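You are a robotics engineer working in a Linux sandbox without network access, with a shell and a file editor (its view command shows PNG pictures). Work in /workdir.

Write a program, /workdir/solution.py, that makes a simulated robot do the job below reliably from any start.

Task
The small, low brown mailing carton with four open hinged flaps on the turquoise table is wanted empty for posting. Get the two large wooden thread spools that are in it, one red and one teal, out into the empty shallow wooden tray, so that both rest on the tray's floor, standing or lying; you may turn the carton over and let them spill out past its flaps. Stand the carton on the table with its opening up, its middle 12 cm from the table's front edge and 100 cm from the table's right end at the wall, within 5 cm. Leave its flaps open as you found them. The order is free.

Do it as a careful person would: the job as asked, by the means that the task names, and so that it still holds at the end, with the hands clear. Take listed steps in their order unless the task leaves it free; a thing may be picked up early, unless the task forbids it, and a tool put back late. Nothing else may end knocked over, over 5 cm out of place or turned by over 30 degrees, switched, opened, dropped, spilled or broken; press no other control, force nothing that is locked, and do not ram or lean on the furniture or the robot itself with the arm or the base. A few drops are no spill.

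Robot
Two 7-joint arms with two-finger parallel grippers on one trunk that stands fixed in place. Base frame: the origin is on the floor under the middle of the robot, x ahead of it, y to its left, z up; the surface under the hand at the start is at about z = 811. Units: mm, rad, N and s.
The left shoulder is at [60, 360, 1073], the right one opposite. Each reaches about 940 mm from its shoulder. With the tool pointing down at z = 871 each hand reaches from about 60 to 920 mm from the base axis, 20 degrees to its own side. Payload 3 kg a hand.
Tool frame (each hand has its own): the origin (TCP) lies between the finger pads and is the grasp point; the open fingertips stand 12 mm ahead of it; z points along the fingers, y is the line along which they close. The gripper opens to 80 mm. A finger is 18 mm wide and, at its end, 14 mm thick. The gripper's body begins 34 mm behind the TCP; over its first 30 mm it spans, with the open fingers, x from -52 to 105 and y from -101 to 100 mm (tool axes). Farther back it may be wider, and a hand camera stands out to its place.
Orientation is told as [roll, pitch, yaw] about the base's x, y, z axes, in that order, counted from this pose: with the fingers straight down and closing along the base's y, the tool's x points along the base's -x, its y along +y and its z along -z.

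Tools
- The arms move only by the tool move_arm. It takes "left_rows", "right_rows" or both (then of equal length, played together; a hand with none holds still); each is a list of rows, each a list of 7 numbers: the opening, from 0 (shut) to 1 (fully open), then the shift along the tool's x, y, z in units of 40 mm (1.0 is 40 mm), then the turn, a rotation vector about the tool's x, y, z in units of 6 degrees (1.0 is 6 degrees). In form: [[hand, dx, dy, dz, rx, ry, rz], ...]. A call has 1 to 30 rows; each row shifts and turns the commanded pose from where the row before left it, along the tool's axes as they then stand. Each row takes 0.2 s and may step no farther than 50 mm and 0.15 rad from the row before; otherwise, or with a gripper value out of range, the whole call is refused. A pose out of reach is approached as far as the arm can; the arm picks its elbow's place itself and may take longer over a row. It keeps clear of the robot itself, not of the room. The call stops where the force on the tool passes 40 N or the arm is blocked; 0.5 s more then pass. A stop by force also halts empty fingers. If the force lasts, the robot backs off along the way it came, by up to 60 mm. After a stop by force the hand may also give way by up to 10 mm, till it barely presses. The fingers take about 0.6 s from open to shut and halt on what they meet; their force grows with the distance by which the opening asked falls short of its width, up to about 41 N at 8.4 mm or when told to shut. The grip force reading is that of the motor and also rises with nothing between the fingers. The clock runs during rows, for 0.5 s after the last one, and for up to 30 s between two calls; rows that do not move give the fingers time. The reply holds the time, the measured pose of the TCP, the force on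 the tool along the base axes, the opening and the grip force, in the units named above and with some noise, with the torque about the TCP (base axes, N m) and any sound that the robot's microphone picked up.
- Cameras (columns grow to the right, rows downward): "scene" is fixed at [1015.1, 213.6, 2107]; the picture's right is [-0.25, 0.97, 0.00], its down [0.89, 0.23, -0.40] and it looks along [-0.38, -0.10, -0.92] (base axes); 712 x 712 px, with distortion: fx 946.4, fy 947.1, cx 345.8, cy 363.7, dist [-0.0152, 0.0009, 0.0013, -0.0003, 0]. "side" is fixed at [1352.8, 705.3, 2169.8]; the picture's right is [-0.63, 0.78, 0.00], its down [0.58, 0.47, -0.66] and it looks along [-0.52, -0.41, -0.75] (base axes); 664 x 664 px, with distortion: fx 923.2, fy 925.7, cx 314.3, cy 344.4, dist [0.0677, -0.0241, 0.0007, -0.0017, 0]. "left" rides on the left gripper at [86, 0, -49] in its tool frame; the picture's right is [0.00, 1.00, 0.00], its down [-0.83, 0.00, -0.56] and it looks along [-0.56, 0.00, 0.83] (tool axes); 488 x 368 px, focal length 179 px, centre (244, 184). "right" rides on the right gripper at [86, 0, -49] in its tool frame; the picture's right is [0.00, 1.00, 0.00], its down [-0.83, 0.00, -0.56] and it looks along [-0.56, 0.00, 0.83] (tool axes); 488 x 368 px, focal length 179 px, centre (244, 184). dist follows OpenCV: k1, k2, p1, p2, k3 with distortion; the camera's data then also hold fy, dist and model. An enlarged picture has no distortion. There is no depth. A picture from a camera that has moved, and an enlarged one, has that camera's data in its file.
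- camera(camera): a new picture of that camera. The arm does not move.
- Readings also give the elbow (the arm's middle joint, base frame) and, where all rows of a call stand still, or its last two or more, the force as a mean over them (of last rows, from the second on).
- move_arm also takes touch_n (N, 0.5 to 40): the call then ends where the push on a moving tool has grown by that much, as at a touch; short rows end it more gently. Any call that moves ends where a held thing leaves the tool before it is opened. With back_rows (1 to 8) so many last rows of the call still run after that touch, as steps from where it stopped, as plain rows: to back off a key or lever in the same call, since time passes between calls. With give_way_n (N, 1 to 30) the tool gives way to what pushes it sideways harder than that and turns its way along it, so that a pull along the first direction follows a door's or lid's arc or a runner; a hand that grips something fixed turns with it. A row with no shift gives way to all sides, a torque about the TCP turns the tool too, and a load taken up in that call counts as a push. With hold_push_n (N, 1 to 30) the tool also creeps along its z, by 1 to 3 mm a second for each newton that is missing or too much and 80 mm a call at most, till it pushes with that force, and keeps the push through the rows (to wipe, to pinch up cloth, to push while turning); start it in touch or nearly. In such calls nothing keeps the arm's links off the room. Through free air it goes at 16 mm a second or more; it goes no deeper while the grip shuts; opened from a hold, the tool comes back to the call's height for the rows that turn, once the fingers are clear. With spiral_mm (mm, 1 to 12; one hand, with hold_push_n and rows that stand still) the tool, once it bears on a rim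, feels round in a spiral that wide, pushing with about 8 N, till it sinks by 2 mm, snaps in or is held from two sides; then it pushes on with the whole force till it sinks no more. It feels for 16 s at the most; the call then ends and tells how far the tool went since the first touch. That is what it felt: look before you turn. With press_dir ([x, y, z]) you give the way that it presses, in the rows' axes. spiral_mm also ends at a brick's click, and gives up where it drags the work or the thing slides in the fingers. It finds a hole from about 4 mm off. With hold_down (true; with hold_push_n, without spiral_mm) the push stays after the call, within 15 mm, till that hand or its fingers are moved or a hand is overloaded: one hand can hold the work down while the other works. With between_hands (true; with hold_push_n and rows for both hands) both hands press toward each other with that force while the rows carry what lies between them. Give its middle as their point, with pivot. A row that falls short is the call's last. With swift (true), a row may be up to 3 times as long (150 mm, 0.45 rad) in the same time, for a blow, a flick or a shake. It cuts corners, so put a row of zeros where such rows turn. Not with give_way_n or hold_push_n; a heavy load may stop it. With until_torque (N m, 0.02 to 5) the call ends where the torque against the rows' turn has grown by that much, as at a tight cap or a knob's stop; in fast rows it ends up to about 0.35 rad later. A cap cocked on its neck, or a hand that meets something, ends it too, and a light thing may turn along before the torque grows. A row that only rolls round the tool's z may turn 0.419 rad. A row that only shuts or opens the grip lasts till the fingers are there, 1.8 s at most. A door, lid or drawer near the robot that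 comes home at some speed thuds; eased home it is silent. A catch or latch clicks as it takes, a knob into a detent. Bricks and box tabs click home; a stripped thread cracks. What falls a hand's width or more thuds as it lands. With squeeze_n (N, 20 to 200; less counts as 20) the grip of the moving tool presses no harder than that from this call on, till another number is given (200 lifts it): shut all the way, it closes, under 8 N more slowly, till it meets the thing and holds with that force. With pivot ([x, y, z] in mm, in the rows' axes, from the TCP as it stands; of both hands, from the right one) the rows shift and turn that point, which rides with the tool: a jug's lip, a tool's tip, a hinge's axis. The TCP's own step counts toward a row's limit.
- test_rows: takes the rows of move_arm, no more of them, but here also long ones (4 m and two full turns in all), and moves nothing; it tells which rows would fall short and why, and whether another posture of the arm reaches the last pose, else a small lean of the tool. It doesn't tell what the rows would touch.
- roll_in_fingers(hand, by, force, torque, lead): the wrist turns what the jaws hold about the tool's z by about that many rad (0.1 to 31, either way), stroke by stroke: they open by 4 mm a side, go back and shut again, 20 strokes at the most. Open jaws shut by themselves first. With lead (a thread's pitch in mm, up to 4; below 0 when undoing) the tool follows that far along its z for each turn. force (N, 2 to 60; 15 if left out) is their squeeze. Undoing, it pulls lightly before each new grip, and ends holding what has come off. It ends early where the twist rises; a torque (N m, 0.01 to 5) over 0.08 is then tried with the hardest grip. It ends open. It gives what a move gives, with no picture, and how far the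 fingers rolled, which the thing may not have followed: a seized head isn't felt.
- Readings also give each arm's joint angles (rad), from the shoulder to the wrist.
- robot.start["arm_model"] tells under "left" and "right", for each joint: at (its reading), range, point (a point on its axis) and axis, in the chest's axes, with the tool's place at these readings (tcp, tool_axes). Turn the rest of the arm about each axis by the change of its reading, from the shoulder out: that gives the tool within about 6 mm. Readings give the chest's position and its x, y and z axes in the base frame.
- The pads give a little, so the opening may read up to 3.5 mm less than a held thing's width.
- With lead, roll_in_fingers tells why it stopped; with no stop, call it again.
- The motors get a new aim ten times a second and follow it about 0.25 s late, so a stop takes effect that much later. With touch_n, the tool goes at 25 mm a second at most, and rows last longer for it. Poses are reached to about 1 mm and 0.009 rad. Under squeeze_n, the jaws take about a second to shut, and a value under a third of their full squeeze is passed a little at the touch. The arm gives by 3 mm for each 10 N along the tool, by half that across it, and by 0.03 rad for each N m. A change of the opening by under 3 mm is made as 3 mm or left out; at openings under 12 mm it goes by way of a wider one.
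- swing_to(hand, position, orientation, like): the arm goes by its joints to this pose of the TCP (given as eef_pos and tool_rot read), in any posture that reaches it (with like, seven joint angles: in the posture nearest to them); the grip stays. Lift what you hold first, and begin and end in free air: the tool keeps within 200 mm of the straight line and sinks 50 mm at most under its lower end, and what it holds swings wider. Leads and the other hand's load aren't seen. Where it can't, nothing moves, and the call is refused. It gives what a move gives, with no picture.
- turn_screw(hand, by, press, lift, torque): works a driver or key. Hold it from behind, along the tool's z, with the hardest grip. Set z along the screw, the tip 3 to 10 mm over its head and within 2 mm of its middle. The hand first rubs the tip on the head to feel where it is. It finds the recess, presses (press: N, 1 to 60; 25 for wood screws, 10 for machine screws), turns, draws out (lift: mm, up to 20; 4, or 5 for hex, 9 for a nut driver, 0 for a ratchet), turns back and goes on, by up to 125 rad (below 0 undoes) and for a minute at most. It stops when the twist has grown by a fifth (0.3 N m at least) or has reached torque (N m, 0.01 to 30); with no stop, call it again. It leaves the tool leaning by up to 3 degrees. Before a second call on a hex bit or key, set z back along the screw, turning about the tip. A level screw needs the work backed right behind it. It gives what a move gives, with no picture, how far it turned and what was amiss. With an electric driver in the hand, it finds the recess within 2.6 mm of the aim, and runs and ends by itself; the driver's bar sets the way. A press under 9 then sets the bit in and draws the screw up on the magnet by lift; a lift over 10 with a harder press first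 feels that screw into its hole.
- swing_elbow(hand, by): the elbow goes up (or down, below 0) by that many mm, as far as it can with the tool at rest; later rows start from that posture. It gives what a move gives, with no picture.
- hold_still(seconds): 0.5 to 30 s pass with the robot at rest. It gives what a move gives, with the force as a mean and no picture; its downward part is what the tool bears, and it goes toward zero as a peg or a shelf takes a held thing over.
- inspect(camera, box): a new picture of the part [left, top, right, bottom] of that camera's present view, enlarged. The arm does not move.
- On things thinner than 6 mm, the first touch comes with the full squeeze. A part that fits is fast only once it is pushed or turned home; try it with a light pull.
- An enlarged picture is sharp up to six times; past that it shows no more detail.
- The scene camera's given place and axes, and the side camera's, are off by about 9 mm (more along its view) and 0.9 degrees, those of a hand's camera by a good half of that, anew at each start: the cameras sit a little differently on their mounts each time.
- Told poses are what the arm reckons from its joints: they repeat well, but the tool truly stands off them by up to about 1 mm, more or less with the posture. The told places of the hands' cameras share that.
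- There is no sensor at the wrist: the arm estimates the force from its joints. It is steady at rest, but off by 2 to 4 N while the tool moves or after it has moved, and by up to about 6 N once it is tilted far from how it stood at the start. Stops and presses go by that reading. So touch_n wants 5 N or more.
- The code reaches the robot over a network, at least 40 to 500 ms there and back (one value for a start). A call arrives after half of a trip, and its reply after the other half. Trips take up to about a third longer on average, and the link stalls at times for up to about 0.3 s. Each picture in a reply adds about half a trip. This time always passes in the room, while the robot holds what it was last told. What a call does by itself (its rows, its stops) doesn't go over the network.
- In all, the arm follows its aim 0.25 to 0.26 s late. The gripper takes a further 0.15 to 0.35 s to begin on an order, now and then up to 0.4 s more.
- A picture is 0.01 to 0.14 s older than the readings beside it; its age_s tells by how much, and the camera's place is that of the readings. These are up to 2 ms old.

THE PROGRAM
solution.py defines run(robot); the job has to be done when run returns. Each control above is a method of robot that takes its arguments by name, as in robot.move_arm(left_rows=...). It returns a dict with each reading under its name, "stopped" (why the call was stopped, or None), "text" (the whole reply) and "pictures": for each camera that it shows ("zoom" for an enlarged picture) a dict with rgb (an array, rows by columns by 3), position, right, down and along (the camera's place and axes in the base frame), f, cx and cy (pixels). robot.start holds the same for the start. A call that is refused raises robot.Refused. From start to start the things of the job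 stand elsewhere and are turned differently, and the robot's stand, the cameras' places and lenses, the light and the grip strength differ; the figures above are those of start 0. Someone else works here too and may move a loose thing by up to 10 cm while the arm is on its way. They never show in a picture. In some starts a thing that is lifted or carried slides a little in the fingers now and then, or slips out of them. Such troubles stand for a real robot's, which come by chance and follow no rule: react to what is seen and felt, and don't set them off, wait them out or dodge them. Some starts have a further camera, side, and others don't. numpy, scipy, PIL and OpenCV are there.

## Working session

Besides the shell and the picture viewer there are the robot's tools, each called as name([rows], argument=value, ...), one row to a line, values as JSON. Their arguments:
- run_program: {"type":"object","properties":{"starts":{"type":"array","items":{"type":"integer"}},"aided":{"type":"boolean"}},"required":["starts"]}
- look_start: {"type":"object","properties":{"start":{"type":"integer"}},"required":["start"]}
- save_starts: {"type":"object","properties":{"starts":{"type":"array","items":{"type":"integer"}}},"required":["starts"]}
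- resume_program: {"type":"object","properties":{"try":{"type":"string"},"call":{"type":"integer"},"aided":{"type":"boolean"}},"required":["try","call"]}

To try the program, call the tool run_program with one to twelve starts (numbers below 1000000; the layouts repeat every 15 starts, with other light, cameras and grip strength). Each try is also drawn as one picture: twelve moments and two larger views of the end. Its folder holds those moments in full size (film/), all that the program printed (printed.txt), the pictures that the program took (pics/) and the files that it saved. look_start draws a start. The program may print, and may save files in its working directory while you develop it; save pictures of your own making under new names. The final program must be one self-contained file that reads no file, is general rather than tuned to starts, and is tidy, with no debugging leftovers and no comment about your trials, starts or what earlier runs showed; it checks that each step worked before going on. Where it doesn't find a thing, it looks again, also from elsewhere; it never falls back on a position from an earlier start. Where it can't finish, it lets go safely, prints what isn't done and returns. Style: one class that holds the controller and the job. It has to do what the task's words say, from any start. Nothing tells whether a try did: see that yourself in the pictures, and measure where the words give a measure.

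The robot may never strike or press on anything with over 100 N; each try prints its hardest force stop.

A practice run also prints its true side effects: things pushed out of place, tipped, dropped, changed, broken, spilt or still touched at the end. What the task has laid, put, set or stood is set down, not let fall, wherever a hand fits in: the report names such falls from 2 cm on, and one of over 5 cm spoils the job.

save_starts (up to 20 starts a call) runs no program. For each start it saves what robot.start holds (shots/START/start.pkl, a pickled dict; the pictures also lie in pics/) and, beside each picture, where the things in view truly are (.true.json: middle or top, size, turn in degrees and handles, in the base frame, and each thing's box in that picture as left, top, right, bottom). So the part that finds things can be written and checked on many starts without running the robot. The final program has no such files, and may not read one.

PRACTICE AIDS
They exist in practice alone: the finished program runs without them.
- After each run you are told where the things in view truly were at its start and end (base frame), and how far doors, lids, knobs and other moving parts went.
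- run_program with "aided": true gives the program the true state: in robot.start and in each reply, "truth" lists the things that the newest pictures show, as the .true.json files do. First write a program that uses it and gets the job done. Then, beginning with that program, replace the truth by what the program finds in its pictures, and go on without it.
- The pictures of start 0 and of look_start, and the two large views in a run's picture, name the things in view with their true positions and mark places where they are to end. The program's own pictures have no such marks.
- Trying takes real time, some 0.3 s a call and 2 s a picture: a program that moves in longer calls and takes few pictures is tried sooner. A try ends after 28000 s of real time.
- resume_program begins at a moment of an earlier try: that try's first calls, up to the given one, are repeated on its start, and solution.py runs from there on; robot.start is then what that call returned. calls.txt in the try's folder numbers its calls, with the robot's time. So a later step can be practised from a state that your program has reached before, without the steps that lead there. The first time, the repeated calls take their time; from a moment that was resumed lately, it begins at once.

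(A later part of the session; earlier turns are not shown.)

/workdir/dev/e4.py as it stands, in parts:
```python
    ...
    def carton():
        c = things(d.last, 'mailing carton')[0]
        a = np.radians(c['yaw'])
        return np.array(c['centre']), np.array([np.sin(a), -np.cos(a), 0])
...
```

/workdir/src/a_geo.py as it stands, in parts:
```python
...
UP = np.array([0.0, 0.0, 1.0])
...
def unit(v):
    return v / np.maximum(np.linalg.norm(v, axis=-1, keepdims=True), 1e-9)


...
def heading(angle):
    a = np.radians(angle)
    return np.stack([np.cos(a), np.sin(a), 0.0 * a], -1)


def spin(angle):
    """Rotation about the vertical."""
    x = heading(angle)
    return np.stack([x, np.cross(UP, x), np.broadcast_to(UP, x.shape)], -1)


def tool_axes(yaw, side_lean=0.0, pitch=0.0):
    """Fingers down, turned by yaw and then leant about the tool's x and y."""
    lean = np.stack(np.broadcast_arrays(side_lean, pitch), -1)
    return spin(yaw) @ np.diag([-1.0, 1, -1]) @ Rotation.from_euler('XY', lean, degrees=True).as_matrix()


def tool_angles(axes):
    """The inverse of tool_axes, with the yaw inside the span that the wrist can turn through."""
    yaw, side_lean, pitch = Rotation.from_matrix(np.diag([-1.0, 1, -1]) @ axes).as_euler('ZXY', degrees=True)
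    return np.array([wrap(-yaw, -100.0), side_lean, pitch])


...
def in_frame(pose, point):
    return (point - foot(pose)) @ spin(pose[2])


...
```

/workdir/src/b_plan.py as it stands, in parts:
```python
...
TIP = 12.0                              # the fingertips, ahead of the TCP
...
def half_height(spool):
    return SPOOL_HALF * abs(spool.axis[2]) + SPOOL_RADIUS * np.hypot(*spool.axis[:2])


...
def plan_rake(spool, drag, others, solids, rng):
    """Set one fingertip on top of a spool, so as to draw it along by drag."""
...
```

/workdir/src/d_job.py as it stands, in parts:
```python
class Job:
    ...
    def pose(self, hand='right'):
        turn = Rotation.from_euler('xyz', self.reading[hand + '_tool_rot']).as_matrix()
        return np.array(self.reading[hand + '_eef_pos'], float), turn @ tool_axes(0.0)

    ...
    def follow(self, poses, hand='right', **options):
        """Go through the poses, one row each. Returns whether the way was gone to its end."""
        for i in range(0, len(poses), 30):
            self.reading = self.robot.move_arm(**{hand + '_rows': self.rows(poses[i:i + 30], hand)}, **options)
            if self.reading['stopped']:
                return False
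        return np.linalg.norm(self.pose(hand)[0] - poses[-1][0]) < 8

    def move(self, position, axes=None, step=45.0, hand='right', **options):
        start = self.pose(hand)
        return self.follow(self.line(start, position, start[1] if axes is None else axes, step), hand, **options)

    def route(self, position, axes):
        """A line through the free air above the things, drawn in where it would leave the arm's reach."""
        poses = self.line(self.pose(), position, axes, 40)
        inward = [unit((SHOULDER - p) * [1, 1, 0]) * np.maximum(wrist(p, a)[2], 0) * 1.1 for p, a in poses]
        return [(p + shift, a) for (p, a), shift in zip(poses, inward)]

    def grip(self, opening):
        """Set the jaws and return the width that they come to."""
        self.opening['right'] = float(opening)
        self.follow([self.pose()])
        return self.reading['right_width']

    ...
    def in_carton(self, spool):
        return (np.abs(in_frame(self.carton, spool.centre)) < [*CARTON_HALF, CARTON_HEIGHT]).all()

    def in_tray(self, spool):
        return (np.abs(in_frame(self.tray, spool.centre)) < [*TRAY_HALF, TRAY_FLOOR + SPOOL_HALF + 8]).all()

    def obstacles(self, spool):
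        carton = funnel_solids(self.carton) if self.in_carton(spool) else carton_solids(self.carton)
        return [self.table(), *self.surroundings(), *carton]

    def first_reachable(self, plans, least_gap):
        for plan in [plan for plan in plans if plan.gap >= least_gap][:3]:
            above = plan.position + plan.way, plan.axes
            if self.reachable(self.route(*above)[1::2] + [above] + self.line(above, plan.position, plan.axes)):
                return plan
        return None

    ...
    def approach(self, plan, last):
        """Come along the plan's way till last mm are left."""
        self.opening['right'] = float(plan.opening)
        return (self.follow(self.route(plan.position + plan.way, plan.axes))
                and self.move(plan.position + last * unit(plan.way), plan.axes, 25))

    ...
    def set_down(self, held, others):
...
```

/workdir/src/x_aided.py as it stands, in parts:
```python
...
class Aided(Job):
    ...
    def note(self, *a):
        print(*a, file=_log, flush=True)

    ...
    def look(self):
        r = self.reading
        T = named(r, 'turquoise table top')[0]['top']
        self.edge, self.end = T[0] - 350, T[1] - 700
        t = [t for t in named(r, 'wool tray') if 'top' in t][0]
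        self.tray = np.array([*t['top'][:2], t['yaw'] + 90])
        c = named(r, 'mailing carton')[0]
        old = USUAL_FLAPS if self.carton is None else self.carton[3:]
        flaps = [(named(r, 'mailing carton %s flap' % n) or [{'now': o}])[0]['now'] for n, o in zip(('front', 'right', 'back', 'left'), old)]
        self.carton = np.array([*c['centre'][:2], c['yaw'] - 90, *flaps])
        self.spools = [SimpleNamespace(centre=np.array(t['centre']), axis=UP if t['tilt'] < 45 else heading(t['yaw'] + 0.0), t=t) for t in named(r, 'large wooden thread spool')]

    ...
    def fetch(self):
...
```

View /workdir/runs/010_start7/film.png

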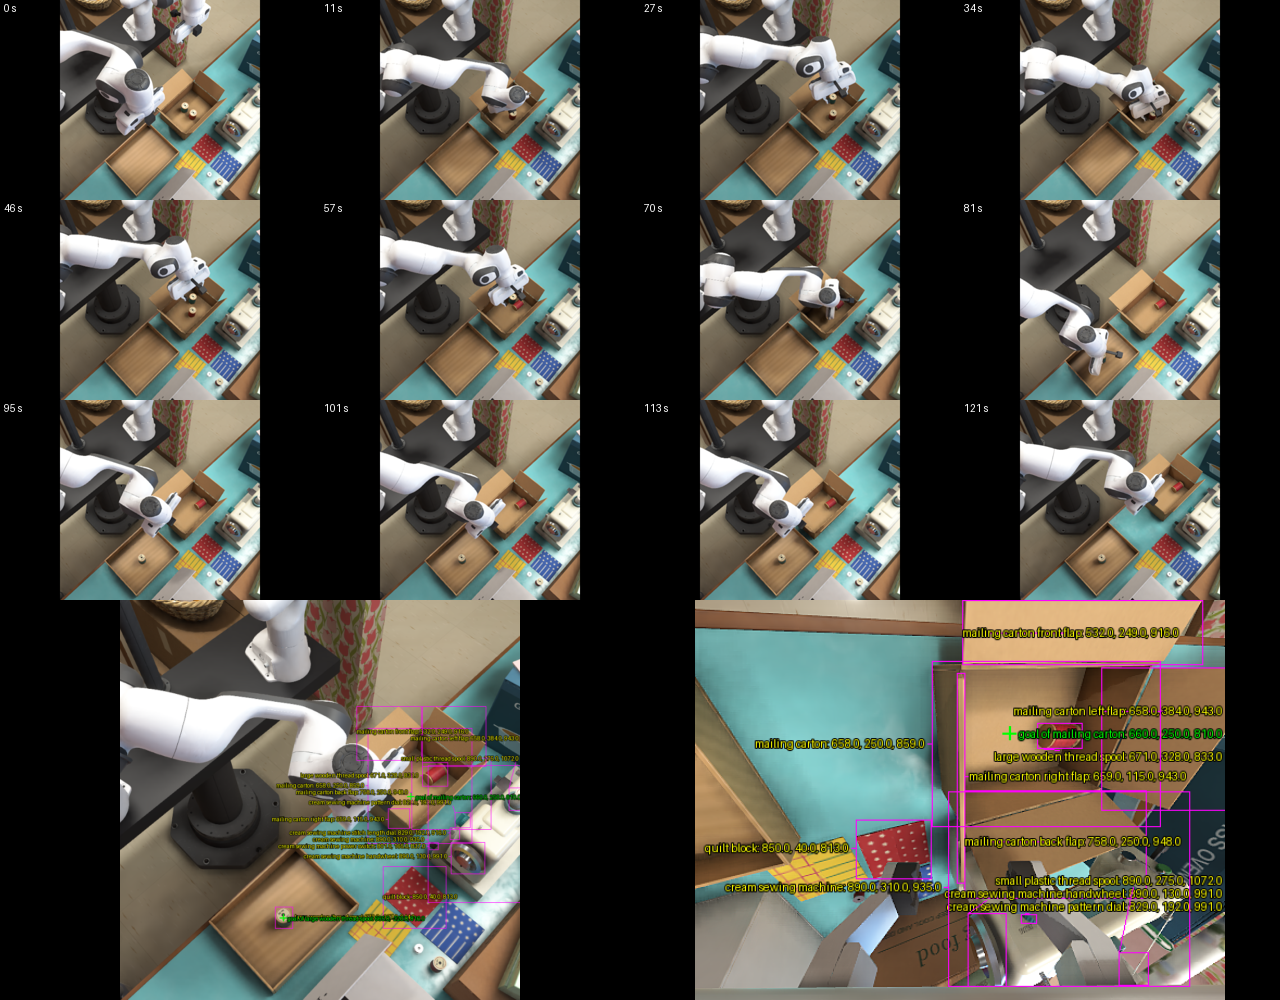

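```bash
cd /workdir; cat > src/x_t2.py <<'EOF'
import pickle
def run(robot):
    j = Aided(robot)
    S = {}
    for i, (p, yaw, pitch) in enumerate((([600, 150, 1040.], 0., 5.), ([640, 130, 1040.], 90., 10.))):
        j.follow(j.route(np.array(p), tool_axes(yaw, 0.0, pitch)))
        pic = robot.camera(camera='right')['pictures']['right']
        j.look()
        s = [s for s in j.spools if not j.in_tray(s)][0]
        j.note(s.t)
        d = s.centre - pic['position']; u, v = 244 + pic['f'] * (d @ pic['right']) / (d @ pic['along']), 184 + pic['f'] * (d @ pic['down']) / (d @ pic['along'])
        S[i] = pic, robot.inspect(camera='right', box=[int(u - 45), int(v - 34), int(u + 45), int(v + 34)])['pictures']['zoom']
    cv2.imwrite('lying.png', np.vstack([np.hstack([a['rgb'], b['rgb'][:368, :488] if b['rgb'].shape == a['rgb'].shape else cv2.resize(b['rgb'], (488, 368))]) for a, b in S.values()])[:, :, ::-1])
    pickle.dump(S, open('saved.pkl', 'wb'))
EOF
cat src/a_geo.py src/b_plan.py src/d_job.py src/x_aided.py src/x_t2.py > solution.py
```

```text
(no output)
```

resume_program(try="runs/010_start7", call=44, aided=true)

```text
start 7: the program ran to its end; ended at 97 s after 6 calls; force stops 0; side effects: none; picture: runs/011_start7/film.png
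truly, at the start (base frame, mm): large wooden thread spool middle [688.0, 110.0, 843.0], turned -90.0 degrees; wool tray top [665.0, -220.0, 816.0], turned -90.0 degrees; large wooden thread spool middle [632.0, 110.0, 843.0], turned -90.0 degrees; mailing carton middle [660.0, 110.0, 859.0], turned -90.0 degrees; turquoise table top top [890.0, -50.0, 811.0], turned -90.0 degrees; mailing carton right flap middle [660.0, -25.0, 943.0], turned to 110.0 degrees (shut 0.0, open 170.0); mailing carton left flap middle [660.0, 244.0, 943.0], turned to 110.0 degrees (shut 0.0, open 170.0); mailing carton front flap middle [534.0, 110.0, 919.0], turned to 165.2 degrees (shut 0.0, open 170.0); white carton front flap middle [875.0, -296.0, 1042.0], turned to 62.0 degrees (shut 0.0, open 170.0); wool tray middle [665.0, -220.0, 836.0], turned -90.0 degrees; mailing carton back flap middle [760.0, 110.0, 948.0], turned to 110.0 degrees (shut 0.0, open 170.0); white carton left flap middle [965.0, -207.0, 984.0], turned to -0.0 degrees (shut 0.0, open 170.0); cream sewing machine pattern dial middle [829.0, 192.0, 991.0], turned to 0.0 degrees (shut 0.0, open 90.0); small plastic thread spool middle [890.0, 275.0, 1072.0], turned -11.0 degrees; cream sewing machine start button middle [845.0, 432.0, 1011.0], slid to -0.0 (shut 0.0, open 4.0); cream sewing machine stitch length dial middle [829.0, 192.0, 916.0], turned to 90.0 degrees (shut 0.0, open 180.0)
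truly, at the end (base frame, mm): large wooden thread spool middle [673.0, 188.0, 833.0], turned -7.0 degrees; wool tray top [665.0, -220.0, 816.0], turned -90.0 degrees; large wooden thread spool middle [670.0, -227.0, 844.0], turned -93.0 degrees; mailing carton middle [660.0, 110.0, 859.0], turned -90.0 degrees; turquoise table top top [890.0, -50.0, 811.0], turned -90.0 degrees; mailing carton left flap middle [660.0, 244.0, 943.0], turned to 110.0 degrees (shut 0.0, open 170.0); mailing carton front flap middle [534.0, 110.0, 916.0], turned to 170.0 degrees (shut 0.0, open 170.0); mailing carton back flap middle [760.0, 110.0, 948.0], turned to 110.0 degrees (shut 0.0, open 170.0); mailing carton right flap middle [660.0, -25.0, 943.0], turned to 110.0 degrees (shut 0.0, open 170.0); cream sewing machine pattern dial middle [829.0, 192.0, 991.0], turned to 0.0 degrees (shut 0.0, open 90.0); cream sewing machine stitch length dial middle [829.0, 192.0, 916.0], turned to 90.0 degrees (shut 0.0, open 180.0); cream sewing machine handwheel middle [890.0, 130.0, 991.0], turned to 0.0 degrees (shut 0.0, open 360.0); cream sewing machine power switch middle [801.0, 165.0, 837.0], turned to -0.0 degrees (shut 0.0, open 40.0); small plastic thread spool middle [890.0, 275.0, 1072.0], turned -11.0 degrees; quilt block middle [850.0, 40.0, 813.0], turned -90.0 degrees; cream sewing machine middle [890.0, 310.0, 935.0], turned -90.0 degrees
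truly, parts that move: mailing carton right flap turns from 0 (shut) to 170 (open) degrees: 110 at the start, 110 to 110 on the way, 110 at the end; mailing carton left flap turns from 0 (shut) to 170 (open) degrees: 110 at the start, 110 to 110 on the way, 110 at the end; mailing carton front flap turns from 0 (shut) to 170 (open) degrees: 165.2 at the start, 165.2 to 170 on the way, 170 at the end; white carton front flap turns from 0 (shut) to 170 (open) degrees: 62 at the start, 62 to 62 on the way, 62 at the end; mailing carton back flap turns from 0 (shut) to 170 (open) degrees: 110 at the start, 110 to 110 on the way, 110 at the end; white carton left flap turns from 0 (shut) to 170 (open) degrees: -0 at the start, -0 to -0 on the way, -0 at the end; cream sewing machine pattern dial turns from 0 (shut) to 90 (open) degrees: 0 at the start, 0 to 0 on the way, 0 at the end; cream sewing machine start button slides from 0 (shut) to 4 (open) mm: -0 at the start, -0 to -0 on the way, -0 at the end
```

View /workdir/runs/011_start7/lying.png

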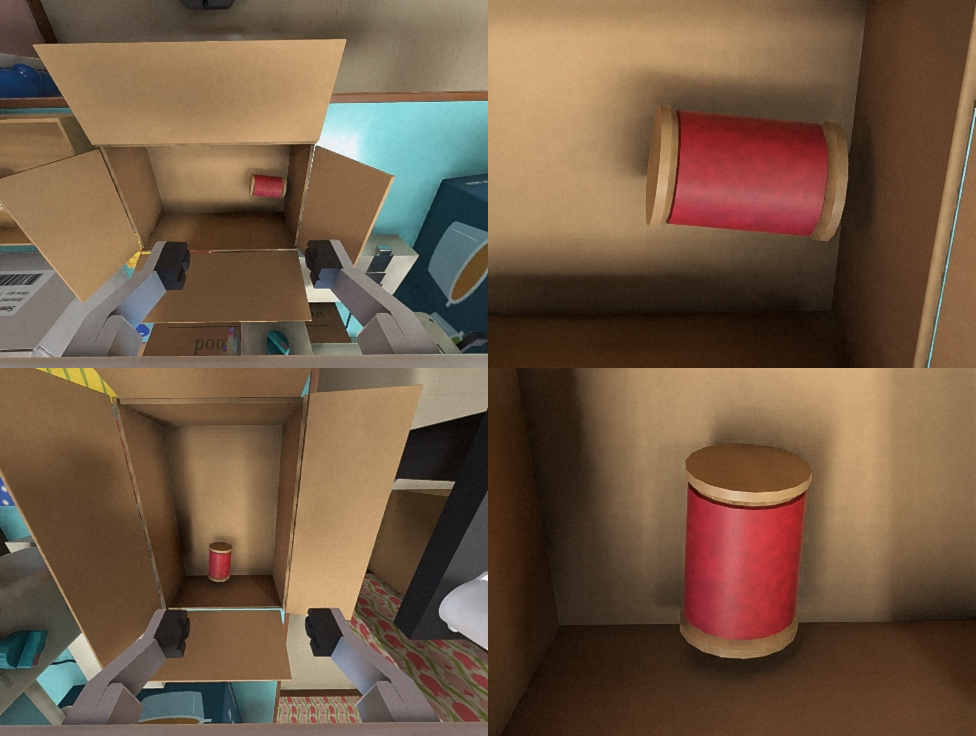

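```bash
cd /workdir; grep name runs/011_start7/log.txt | head -1
```

```text
{'name': 'large wooden thread spool', 'centre': [673.0, 188.0, 833.0], 'size': [38.0, 36.0, 56.0], 'yaw': -7.0, 'tilt': 90, 'foot_top_z': [809.0, 857.0]}
```

```bash
cd /workdir; python3 - <<'EOF'
s=open('src/x_aided.py').read()
s=s.replace("heading(t['yaw'] + 0.0)","heading(t['yaw'] + 90.0)")
s+='''
    def rake_test(self, mode, length=40):
        self.look()
        s = [s for s in self.spools if self.in_carton(s)][0]
        others = [o for o in self.spools if o is not s]
        local = in_frame(self.carton, s.centre)
        drag = spin(self.carton[2]) @ unit(np.array([-0.3 * local[0], -local[1], 0])) * length
        plans = plan_rake(s, drag, others, self.obstacles(s), self.rng)
        self.note('RAKE', local, s.axis, *[np.r_[p.gap, p.cost, tool_angles(p.axes), p.opening] for p in plans[:2]])
        plan = self.first_reachable(plans, 1)
        if plan is None: return False
        self.approach(plan, 40)
        self.move(plan.position + 8 * UP, plan.axes, touch_n=7)
        self.move(plan.position - 8 * UP, plan.axes, touch_n=5)
        p = self.pose()[0]
        self.note('touched at', p - plan.position)
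        if mode == 'force':
            self.move(p + drag, plan.axes, 8, hold_push_n=5, press_dir=[float(v) for v in -UP @ plan.axes])
        else:
            self.move(p - mode * UP, plan.axes)
            self.move(p - mode * UP + drag, plan.axes, 8)
        p = self.pose()[0]
        self.move(p + plan.way, plan.axes)
        self.look()
        return True
'''
open('src/x_aided.py','w').write(s)
EOF
cat > src/x_t2.py <<'EOF'
def run(robot):
    j = Aided(robot)
    j.follow(j.route(np.array([500, -20, 1150.0]), tool_axes(200.0, 0.0, 10.0)))
    for mode in (1.5, 'force'):
        j.rake_test(mode, 35)
    got = j.fetch()
    if got: j.set_down(*got)
EOF
cat src/a_geo.py src/b_plan.py src/d_job.py src/x_aided.py src/x_t2.py > solution.py
```

```text
(no output)
```

resume_program(try="runs/010_start7", call=44, aided=true)

```text
start 7: the program ran to its end; ended at 119 s after 17 calls; force stops 0; side effects: none; picture: runs/012_start7/film.png
truly, at the start (base frame, mm): large wooden thread spool middle [688.0, 110.0, 843.0], turned -90.0 degrees; wool tray top [665.0, -220.0, 816.0], turned -90.0 degrees; large wooden thread spool middle [632.0, 110.0, 843.0], turned -90.0 degrees; mailing carton middle [660.0, 110.0, 859.0], turned -90.0 degrees; turquoise table top top [890.0, -50.0, 811.0], turned -90.0 degrees; mailing carton right flap middle [660.0, -25.0, 943.0], turned to 110.0 degrees (shut 0.0, open 170.0); mailing carton left flap middle [660.0, 244.0, 943.0], turned to 110.0 degrees (shut 0.0, open 170.0); mailing carton front flap middle [534.0, 110.0, 919.0], turned to 165.2 degrees (shut 0.0, open 170.0); white carton front flap middle [875.0, -296.0, 1042.0], turned to 62.0 degrees (shut 0.0, open 170.0); wool tray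 middle [665.0, -220.0, 836.0], turned -90.0 degrees; mailing carton back flap middle [760.0, 110.0, 948.0], turned to 110.0 degrees (shut 0.0, open 170.0); white carton left flap middle [965.0, -207.0, 984.0], turned to -0.0 degrees (shut 0.0, open 170.0); cream sewing machine pattern dial middle [829.0, 192.0, 991.0], turned to 0.0 degrees (shut 0.0, open 90.0); small plastic thread spool middle [890.0, 275.0, 1072.0], turned -11.0 degrees; cream sewing machine start button middle [845.0, 432.0, 1011.0], slid to -0.0 (shut 0.0, open 4.0); cream sewing machine stitch length dial middle [829.0, 192.0, 916.0], turned to 90.0 degrees (shut 0.0, open 180.0)
truly, at the end (base frame, mm): large wooden thread spool middle [672.0, 187.0, 833.0], turned -6.0 degrees; wool tray top [665.0, -220.0, 816.0], turned -90.0 degrees; large wooden thread spool middle [670.0, -227.0, 844.0], turned -93.0 degrees; mailing carton middle [660.0, 110.0, 859.0], turned -90.0 degrees; turquoise table top top [890.0, -50.0, 811.0], turned -90.0 degrees; mailing carton right flap middle [660.0, -25.0, 943.0], turned to 110.1 degrees (shut 0.0, open 170.0); mailing carton back flap middle [760.0, 110.0, 948.0], turned to 110.1 degrees (shut 0.0, open 170.0); mailing carton front flap middle [534.0, 110.0, 916.0], turned to 170.0 degrees (shut 0.0, open 170.0); mailing carton left flap middle [660.0, 244.0, 943.0], turned to 110.1 degrees (shut 0.0, open 170.0); cream sewing machine pattern dial middle [829.0, 192.0, 991.0], turned to 0.0 degrees (shut 0.0, open 90.0); cream sewing machine handwheel middle [890.0, 130.0, 991.0], turned to 0.0 degrees (shut 0.0, open 360.0); cream sewing machine stitch length dial middle [829.0, 192.0, 916.0], turned to 90.0 degrees (shut 0.0, open 180.0); cream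 sewing machine power switch middle [801.0, 165.0, 837.0], turned to -0.0 degrees (shut 0.0, open 40.0); quilt block middle [850.0, 40.0, 813.0], turned -90.0 degrees; small plastic thread spool middle [890.0, 275.0, 1072.0], turned -11.0 degrees; quilt block middle [848.0, -82.0, 813.0], turned -86.0 degrees
truly, parts that move: mailing carton right flap turns from 0 (shut) to 170 (open) degrees: 110 at the start, 110 to 110.1 on the way, 110.1 at the end; mailing carton left flap turns from 0 (shut) to 170 (open) degrees: 110 at the start, 110 to 110.1 on the way, 110.1 at the end; mailing carton front flap turns from 0 (shut) to 170 (open) degrees: 165.2 at the start, 165.2 to 170 on the way, 170 at the end; white carton front flap turns from 0 (shut) to 170 (open) degrees: 62 at the start, 62 to 62 on the way, 62 at the end; mailing carton back flap turns from 0 (shut) to 170 (open) degrees: 110 at the start, 110 to 110.1 on the way, 110.1 at the end; white carton left flap turns from 0 (shut) to 170 (open) degrees: -0 at the start, -0 to -0 on the way, -0 at the end; cream sewing machine pattern dial turns from 0 (shut) to 90 (open) degrees: 0 at the start, 0 to 0 on the way, 0 at the end; cream sewing machine start button slides from 0 (shut) to 4 (open) mm: -0 at the start, -0 to -0 on the way, -0 at the end
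```

```bash
cd /workdir; cut -c1-160 runs/012_start7/log.txt
```

```text
  go r [ 499.9  -19.8 1150. ] [199.6   0.   10. ] err [-0.1  0.2  0. ] w 64.0 F [-1.6, -1.1, -0.3] t 87.5  
      truth [[673, 188, 833, -7, 90], [670, -227, 844, -93, 0], 'C', [660, 110, 859, -90, 0], 170, 110, 110, 110]
RAKE [-13. -78.  22.] [0.1 1.  0. ] [  4.3   8.4 -29.4 -11.6  13.   70.7] [ -0.9 487.8 -35.1 -20.5  15.1  27. ]
  go r [ 656.8  122.  1035. ] [-29.5 -11.6  13. ] err [ 0.4 -1.4 -0.3] w 71.0 F [-1.5, -1.5, 1.0] t 97.1  
  go r [649.6 142.  898.5] [-29.2 -11.6  13. ] err [-0.3  0.3  0.6] w 71.0 F [0.4, -0.3, 1.6] t 99.0  
  go r [648.1 147.2 866.4] [-29.2 -11.6  12.9] err [0.1 0.2 0.1] w 71.0 F [0.0, 1.0, 1.2] t 101.0  
  go r [648.2 146.9 857.7] [-29.2 -11.6  12.9] err [ 0.2 -0.1  7.4] w 71.0 F [0.7, -1.3, 0.1] t 102.5 stopped in row 1 (right hand): the force on the tool chang
touched at [ 0.2 -0.1 -0.6]
  go r [648.3 146.9 857.5] [-29.2 -11.7  12.9] err [0.1 0.  1.3] w 71.0 F [0.5, -1.2, 1.1] t 103.4  
  go r [646.3 111.8 854.9] [-29.6 -11.5  13. ] err [-0.2 -0.1 -1.3] w 71.0 F [-1.3, 0.5, 0.0] t 105.1  
      truth [[673, 187, 833, -7, 90], [670, -227, 844, -93, 0], 'C', [660, 110, 859, -90, 0], 170, 110, 110, 110]
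  go r [ 655.3   87.8 1031.7] [-29.3 -11.7  13.3] err [ 0.6 -0.4 -0.2] w 71.0 F [-1.1, 0.6, 0.7] t 106.8  
RAKE [-13. -77.  22.] [0.1 1.  0. ] [  4.3   8.2 -28.8  -9.2  12.   75.8] [ -0.7 433.6 159.8  15.   13.5  72.3]
  go r [ 665.4  100.4 1036.3] [-29.1  -9.   11.7] err [-0.4  0.7 -0. ] w 76.2 F [-0.6, -0.5, 0.1] t 110.2  
  go r [651.  132.7 897.9] [-28.7  -9.2  12.2] err [-0.   0.  -0.1] w 76.2 F [-0.9, -0.7, 1.5] t 112.1  
  go r [647.3 141.4 868. ] [-28.5  -9.5  11.7] err [ 0.4 -0.5  0.7] w 76.2 F [-0.8, -0.4, 1.0] t 114.1  
  go r [647.6 142.2 858.8] [-28.7  -9.3  12.3] err [0.7 0.3 7.5] w 76.2 F [0.1, -0.6, 0.5] t 115.6 stopped in row 1 (right hand): the force on the tool changed 
touched at [ 0.7  0.3 -0.5]
  go r [645.7 106.9 857.4] [-29.   -9.1  11.9] err [-0.1 -0.3 -1.4] w 76.2 F [-1.1, -0.5, 1.3] t 117.3  
      truth [[672, 187, 833, -6, 90], [670, -227, 844, -93, 0], 'C', [660, 110, 859, -90, 0], 170, 110, 110, 110]
  go r [ 663.9   64.8 1034.9] [-28.8  -9.4  11.8] err [-0.8  0.1  0.5] w 76.2 F [-0.6, 0.2, 0.6] t 119.1  
spool [-12. -77.  22.] [0.1 1.  0. ] [  -2.1 5519.2  227.1   21.4   28.2] [  -2.2 5547.   227.1   21.7   28.1] [  -2.  5560.5  226.9   22.7   27.8]
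```

```bash
cd /workdir; cat > src/x_t2.py <<'EOF'
def run(robot):
    j = Aided(robot)
    j.follow(j.route(np.array([600, -200, 1050.0]), tool_axes(0.0, 0.0, 0.0)))
    j.look()
    # friction of the tip on the table
    j.grip(0)
    for lean in (0.0, 30.0):
        A = tool_axes(90.0, lean, 0.0)
        j.follow(j.route(np.array([640, -480, 1000.0]), A))
        j.move(np.array([640, -480, 845.0]), A)
        j.move(np.array([640, -480, 810.0]), A, touch_n=6)
        p = j.pose()[0]
        j.move(p - 7 * UP, A)
        for sgn in (1, -1):
            for k in range(2):
                j.reading = robot.move_arm(right_rows=[[0, *map(float, np.array([0, sgn * 4., 0]) @ A / 40), 0, 0, 0]] * 3)
                j.note('drag', lean, sgn, j.pose()[0], j.reading['right_contact_force'])
        j.move(np.array([640, -480, 1000.0]), A)
    for lean, force, w in ((15., 6, 70), (30., 6, 70), (30., 6, 0), (40., 6, 60), (20., 10, 70)):
        j.follow(j.route(np.array([600, -220, 1050.0]), tool_axes(0.0, 0.0, 0.0)))
        j.look()
        s = [s for s in j.spools if j.in_tray(s)][0]
        d = np.array([0, -1.0, 0]) if s.centre[1] > -225 else np.array([0, 1.0, 0])
        A = tool_axes(0.0 if d[1] > 0 else 180.0, 0., 0.)
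        A = max((A @ Rotation.from_euler('x', a, degrees=True).as_matrix() for a in (lean, -lean)), key=lambda M: -M[:, 2] @ d)
        side = -np.sign(A[:, 1] @ d)
        if s.centre[2] < 840 and w: w = min(w, 28 / np.sin(np.radians(lean)) - 14)
        tip = np.array([0, side * (w / 2 if w else -14), TIP])
        p = s.centre + UP * half_height(s) - 8 * d - A @ tip
        j.note('TRY', lean, force, w, s.centre, s.axis, d)
        j.opening['right'] = float(w)
        j.follow(j.route(p + 120 * UP, A)); j.move(p + 8 * UP, A)
        j.move(p - 8 * UP, A, touch_n=5)
        q = j.pose()[0]
        j.note('touched at', q - p)
        j.move(q - UP * force * 0.3, A)
        j.move(q - UP * force * 0.3 + 15 * d, A, 5)
        j.move(q - UP * force * 0.3 + 35 * d, A, 5)
        j.move(q + 35 * d + 120 * UP, A)
EOF
cat src/a_geo.py src/b_plan.py src/d_job.py src/x_aided.py src/x_t2.py > solution.py
```

```text
(no output)
```

resume_program(try="runs/010_start7", call=44, aided=true)

```text
start 7: the program ran to its end; ended at 191 s after 60 calls; force stops 1, the hardest at 40 N; side effects: none; picture: runs/013_start7/film.png
truly, at the start (base frame, mm): large wooden thread spool middle [688.0, 110.0, 843.0], turned -90.0 degrees; wool tray top [665.0, -220.0, 816.0], turned -90.0 degrees; large wooden thread spool middle [632.0, 110.0, 843.0], turned -90.0 degrees; mailing carton middle [660.0, 110.0, 859.0], turned -90.0 degrees; turquoise table top top [890.0, -50.0, 811.0], turned -90.0 degrees; mailing carton right flap middle [660.0, -25.0, 943.0], turned to 110.0 degrees (shut 0.0, open 170.0); mailing carton left flap middle [660.0, 244.0, 943.0], turned to 110.0 degrees (shut 0.0, open 170.0); mailing carton front flap middle [534.0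, 110.0, 919.0], turned to 165.2 degrees (shut 0.0, open 170.0); white carton front flap middle [875.0, -296.0, 1042.0], turned to 62.0 degrees (shut 0.0, open 170.0); wool tray middle [665.0, -220.0, 836.0], turned -90.0 degrees; mailing carton back flap middle [760.0, 110.0, 948.0], turned to 110.0 degrees (shut 0.0, open 170.0); white carton left flap middle [965.0, -207.0, 984.0], turned to -0.0 degrees (shut 0.0, open 170.0); cream sewing machine pattern dial middle [829.0, 192.0, 991.0], turned to 0.0 degrees (shut 0.0, open 90.0); small plastic thread spool middle [890.0, 275.0, 1072.0], turned -11.0 degrees; cream sewing machine start button middle [845.0, 432.0, 1011.0], slid to -0.0 (shut 0.0, open 4.0); cream sewing machine stitch length dial middle [829.0, 192.0, 916.0], turned to 90.0 degrees (shut 0.0, open 180.0)
truly, at the end (base frame, mm): large wooden thread spool middle [673.0, 193.0, 833.0], turned -7.0 degrees; wool tray top [666.0, -184.0, 816.0], turned -90.0 degrees; large wooden thread spool middle [661.0, -202.0, 834.0], turned -6.0 degrees; mailing carton middle [660.0, 115.0, 859.0], turned -90.0 degrees; turquoise table top top [890.0, -50.0, 811.0], turned -90.0 degrees; wool tray middle [666.0, -184.0, 836.0], turned -90.0 degrees; mailing carton right flap middle [661.0, -10.0, 945.0], turned to 95.9 degrees (shut 0.0, open 170.0); quilt block middle [848.0, -82.0, 813.0], turned -86.0 degrees; white carton front flap middle [875.0, -296.0, 1042.0], turned to 62.0 degrees (shut 0.0, open 170.0); mailing carton back flap middle [760.0, 115.0, 948.0], turned to 110.0 degrees (shut 0.0, open 170.0); white carton left flap middle [965.0, -207.0, 984.0], turned to -0.0 degrees (shut 0.0, open 170.0); mailing carton front flap middle [534.0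, 114.0, 916.0], turned to 170.0 degrees (shut 0.0, open 170.0); notions card middle [917.0, -296.0, 818.0], turned -90.0 degrees; quilt block middle [850.0, 40.0, 813.0], turned -90.0 degrees; wound bobbin middle [940.0, -50.0, 817.0], turned -90.0 degrees; white carton middle [967.0, -294.0, 899.0], turned -89.0 degrees
truly, parts that move: mailing carton right flap turns from 0 (shut) to 170 (open) degrees: 110 at the start, 95.9 to 110 on the way, 95.9 at the end; mailing carton left flap turns from 0 (shut) to 170 (open) degrees: 110 at the start, 110 to 110 on the way, 110 at the end; mailing carton front flap turns from 0 (shut) to 170 (open) degrees: 165.2 at the start, 165.2 to 170 on the way, 170 at the end; white carton front flap turns from 0 (shut) to 170 (open) degrees: 62 at the start, 62 to 62 on the way, 62 at the end; mailing carton back flap turns from 0 (shut) to 170 (open) degrees: 110 at the start, 110 to 110 on the way, 110 at the end; white carton left flap turns from 0 (shut) to 170 (open) degrees: -0 at the start, -0 to -0 on the way, -0 at the end; cream sewing machine pattern dial turns from 0 (shut) to 90 (open) degrees: 0 at the start, 0 to 0 on the way, 0 at the end; cream sewing machine start button slides from 0 (shut) to 4 (open) mm: -0 at the start, -0 to -0 on the way, -0 at the end
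```

```bash
cd /workdir; grep -E "drag|TRY|touched|truth|err \[.*\] w .* F .* t .*  $" runs/013_start7/log.txt | sed -E "s/, 'C'.*//; s/\[-?[0-9. -]*\] err/err/" | grep -E "drag|TRY|touched|truth|go r \[ *[0-9.]+ +[-0-9.]+ +8[0-9][0-9]" | cut -c1-120
```

```text
      truth [[673, 188, 833, -7, 90], [670, -227, 844, -93, 0]
      truth [[673, 188, 833, -7, 90], [670, -227, 844, -93, 0]
  go r [ 640.6 -480.   845.1] err [0.6 0.  0.1] w 0.0 F [-0.3, -0.8, 1.5] t 98.8  
  go r [ 640.  -479.4  823.5] err [ 0.   0.6 13.5] w 0.0 F [-0.8, -1.7, 1.9] t 100.8 stopped in row 1 (right hand): the 
  go r [ 640.  -479.4  823.4] err [0.  0.  6.9] w 0.0 F [-7.1, 0.0, 16.3] t 101.9  
drag 0.0 1 [ 640.4 -474.4  823.3] [-3.4, -12.6, 13.3]
drag 0.0 1 [ 640.3 -462.   823.4] [-2.7, -13.6, 14.0]
drag 0.0 -1 [ 640.3 -462.1  823.4] [-4.8, 8.7, 14.6]
drag 0.0 -1 [ 641.5 -473.3  823.4] [-3.1, 14.2, 14.7]
  go r [ 641.1 -479.1  845.5] err [1.1 0.9 0.5] w 0.0 F [-0.7, -1.2, 0.6] t 111.7  
  go r [ 639.2 -480.7  828.3] err [-0.8 -0.7 18.3] w 0.0 F [-1.4, -1.7, 1.5] t 113.5 stopped in row 1 (right hand): the 
  go r [ 639.3 -480.4  828.2] err [0.1 0.3 6.9] w 0.0 F [-4.5, -0.5, 15.4] t 114.4  
drag 30.0 1 [ 639.7 -474.7  828.5] [-5.9, -12.0, 12.5]
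drag 30.0 1 [ 639.8 -463.4  828.2] [-6.1, -13.3, 11.8]
drag 30.0 -1 [ 640.  -463.3  828.1] [-7.8, 9.2, 14.7]
drag 30.0 -1 [ 640.4 -472.7  828.4] [-6.7, 15.6, 15.8]
      truth [[673, 188, 833, -7, 90], [670, -227, 844, -93, 0]
TRY 15.0 6 70 [ 670. -227.  844.] [0. 0. 1.] [0. 1. 0.]
  go r [ 669.6 -197.3  883.2] err [-0.4  0.8  0.7] w 70.3 F [-1.1, -3.1, -0.6] t 127.7  
      truth [[673, 188, 833, -7, 90], [670, -227, 844, -93, 0]
  go r [ 670.1 -198.4  874.9] err [ 0.1 -0.3  8.4] w 70.3 F [-0.4, -2.3, 0.4] t 129.1 stopped in row 1 (right hand): the
touched at [ 0.1 -0.3  0.4]
  go r [ 670.2 -198.3  874.6] err [0.1 0.1 1.5] w 70.6 F [-0.9, -2.4, 2.9] t 130.0  
  go r [ 671.2 -184.4  878.4] err [ 1.1 -1.   5.3] w 71.9 F [-2.4, -6.2, 12.5] t 131.3  
      truth [[673, 188, 833, -7, 90], [670, -220, 847, -93, 13]
  go r [ 672.  -161.7  882.1] err [1.9 1.7 9. ] w 72.3 F [-1.2, -3.1, 26.8] t 133.1  
      truth [[673, 188, 833, -7, 90], [671, -209, 850, -93, 33]
      truth [[673, 188, 833, -7, 90], [668, -227, 844, -93, 1]
      truth [[673, 188, 833, -7, 90], [669, -227, 844, -93, 0]
TRY 30.0 6 70 [ 669. -227.  844.] [0. 0. 1.] [0. 1. 0.]
  go r [ 668.4 -198.   872.9] err [-0.6  0.7  0. ] w 70.3 F [-0.5, -1.5, 0.1] t 138.8  
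      truth [[673, 188, 833, -7, 90], [669, -227, 844, -93, 0]
  go r [ 668.4 -197.8  866.9] err [-0.6  0.9 10. ] w 70.3 F [-0.6, -1.4, 0.2] t 140.1 stopped in row 1 (right hand): the
      truth [[673, 188, 833, -7, 90], [669, -226, 844, -93, 0]
touched at [-0.6  0.9  2. ]
  go r [ 668.6 -198.1  866. ] err [ 0.2 -0.3  0.9] w 70.3 F [-1.4, -2.4, 0.9] t 141.1  
  go r [ 668.6 -183.   866.7] err [ 0.2 -0.2  1.6] w 70.3 F [-0.1, -5.1, 4.2] t 142.6  
      truth [[673, 188, 833, -7, 90], [669, -213, 844, -92, 0]
  go r [ 668.5 -162.6  865. ] err [ 0.1  0.2 -0.1] w 70.3 F [-0.4, -6.2, 7.8] t 144.3  
      truth [[673, 188, 833, -7, 90], [670, -191, 844, -92, 0]
      truth [[673, 193, 833, -7, 90], [670, -190, 844, -92, 0]
TRY 30.0 6 0 [ 670. -190.  844.] [0. 0. 1.] [ 0. -1.  0.]
  go r [ 669.7 -175.5  898. ] err [-0.3  0.4  0.6] w 0.0 F [-1.0, 0.4, 0.2] t 154.8  
  go r [ 669.8 -175.3  889.4] err [-0.2  0.6  8. ] w 0.0 F [-2.2, -1.1, 0.1] t 156.2 stopped in row 1 (right hand): the 
      truth [[673, 193, 833, -7, 90], [670, -190, 844, -92, 0]
touched at [-0.2  0.6  0. ]
  go r [ 669.8 -175.4  889.2] err [ 0.  -0.1  1.6] w 0.0 F [-2.1, 0.0, 6.0] t 157.1  
  go r [ 670.1 -187.6  893.9] err [0.3 2.7 6.3] w 0.0 F [-3.2, 5.8, 20.5] t 158.5  
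      truth [[673, 193, 833, -7, 90], [670, -197, 847, -92, 12]
  go r [ 672.1 -215.9  895.7] err [ 2.3 -5.6  8.1] w 0.0 F [-2.5, -2.9, 38.7] t 160.3  
      truth [[673, 193, 833, -7, 90], [671, -211, 850, -93, 37]
      truth [[673, 193, 833, -7, 90], [660, -237, 834, -7, 90]
TRY 40.0 6 29.560267152091548 [ 660. -237.  834.] [0.1 1.  0. ] [0. 1. 0.]
      truth [[673, 193, 833, -7, 90], [660, -237, 834, -7, 90]
      truth [[673, 193, 833, -7, 90], [660, -236, 834, -7, 90]
  go r [ 659.5 -224.4  880.3] err [-0.5  1.6 35.6] w 29.7 F [-0.5, -1.6, 3.0] t 172.3 stopped in row 1 (right hand): the
touched at [-0.5  1.6 27.6]
  go r [ 660.  -224.2  880.1] err [0.5 0.2 1.6] w 29.0 F [-2.0, -1.7, 6.5] t 173.2  
  go r [ 659.9 -209.4  877.8] err [ 0.4  0.  -0.7] w 29.7 F [-0.2, -0.1, 6.0] t 174.5  
      truth [[673, 193, 833, -7, 90], [660, -226, 844, -56, 65]
  go r [ 658.2 -190.3  877.2] err [-1.3 -0.9 -1.3] w 30.0 F [-0.3, -1.6, 0.5] t 176.4  
      truth [[673, 193, 833, -7, 90], [661, -237, 834, -5, 90]
      truth [[673, 193, 833, -7, 90], [661, -237, 834, -5, 90]
TRY 20.0 10 67.86652320456645 [ 661. -237.  834.] [0.1 1.  0. ] [0. 1. 0.]
  go r [ 660.8 -209.4  860.8] err [-0.2 -0.4  0.1] w 68.0 F [0.0, 0.2, 0.0] t 183.1  
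      truth [[673, 193, 833, -7, 90], [661, -237, 834, -5, 90]
  go r [ 661.2 -209.7  852.1] err [ 0.2 -0.7  7.4] w 68.0 F [-0.8, -1.0, 0.7] t 184.6 stopped in row 1 (right hand): the
touched at [ 0.2 -0.7 -0.6]
  go r [ 661.2 -209.4  851.7] err [0.  0.3 2.6] w 68.6 F [-2.4, -1.5, 5.0] t 185.5  
  go r [ 662.4 -196.2  851.3] err [ 1.2 -1.5  2.2] w 69.6 F [-0.7, -6.4, 9.4] t 186.8  
      truth [[673, 193, 833, -7, 90], [663, -224, 834, -5, 90]
  go r [ 661.9 -175.9  850.8] err [ 0.7 -1.2  1.7] w 70.3 F [-0.1, -8.5, 12.4] t 188.6  
      truth [[673, 193, 833, -7, 90], [662, -204, 834, -6, 90]
      truth [[673, 193, 833, -7, 90], [661, -202, 834, -6, 90]
```

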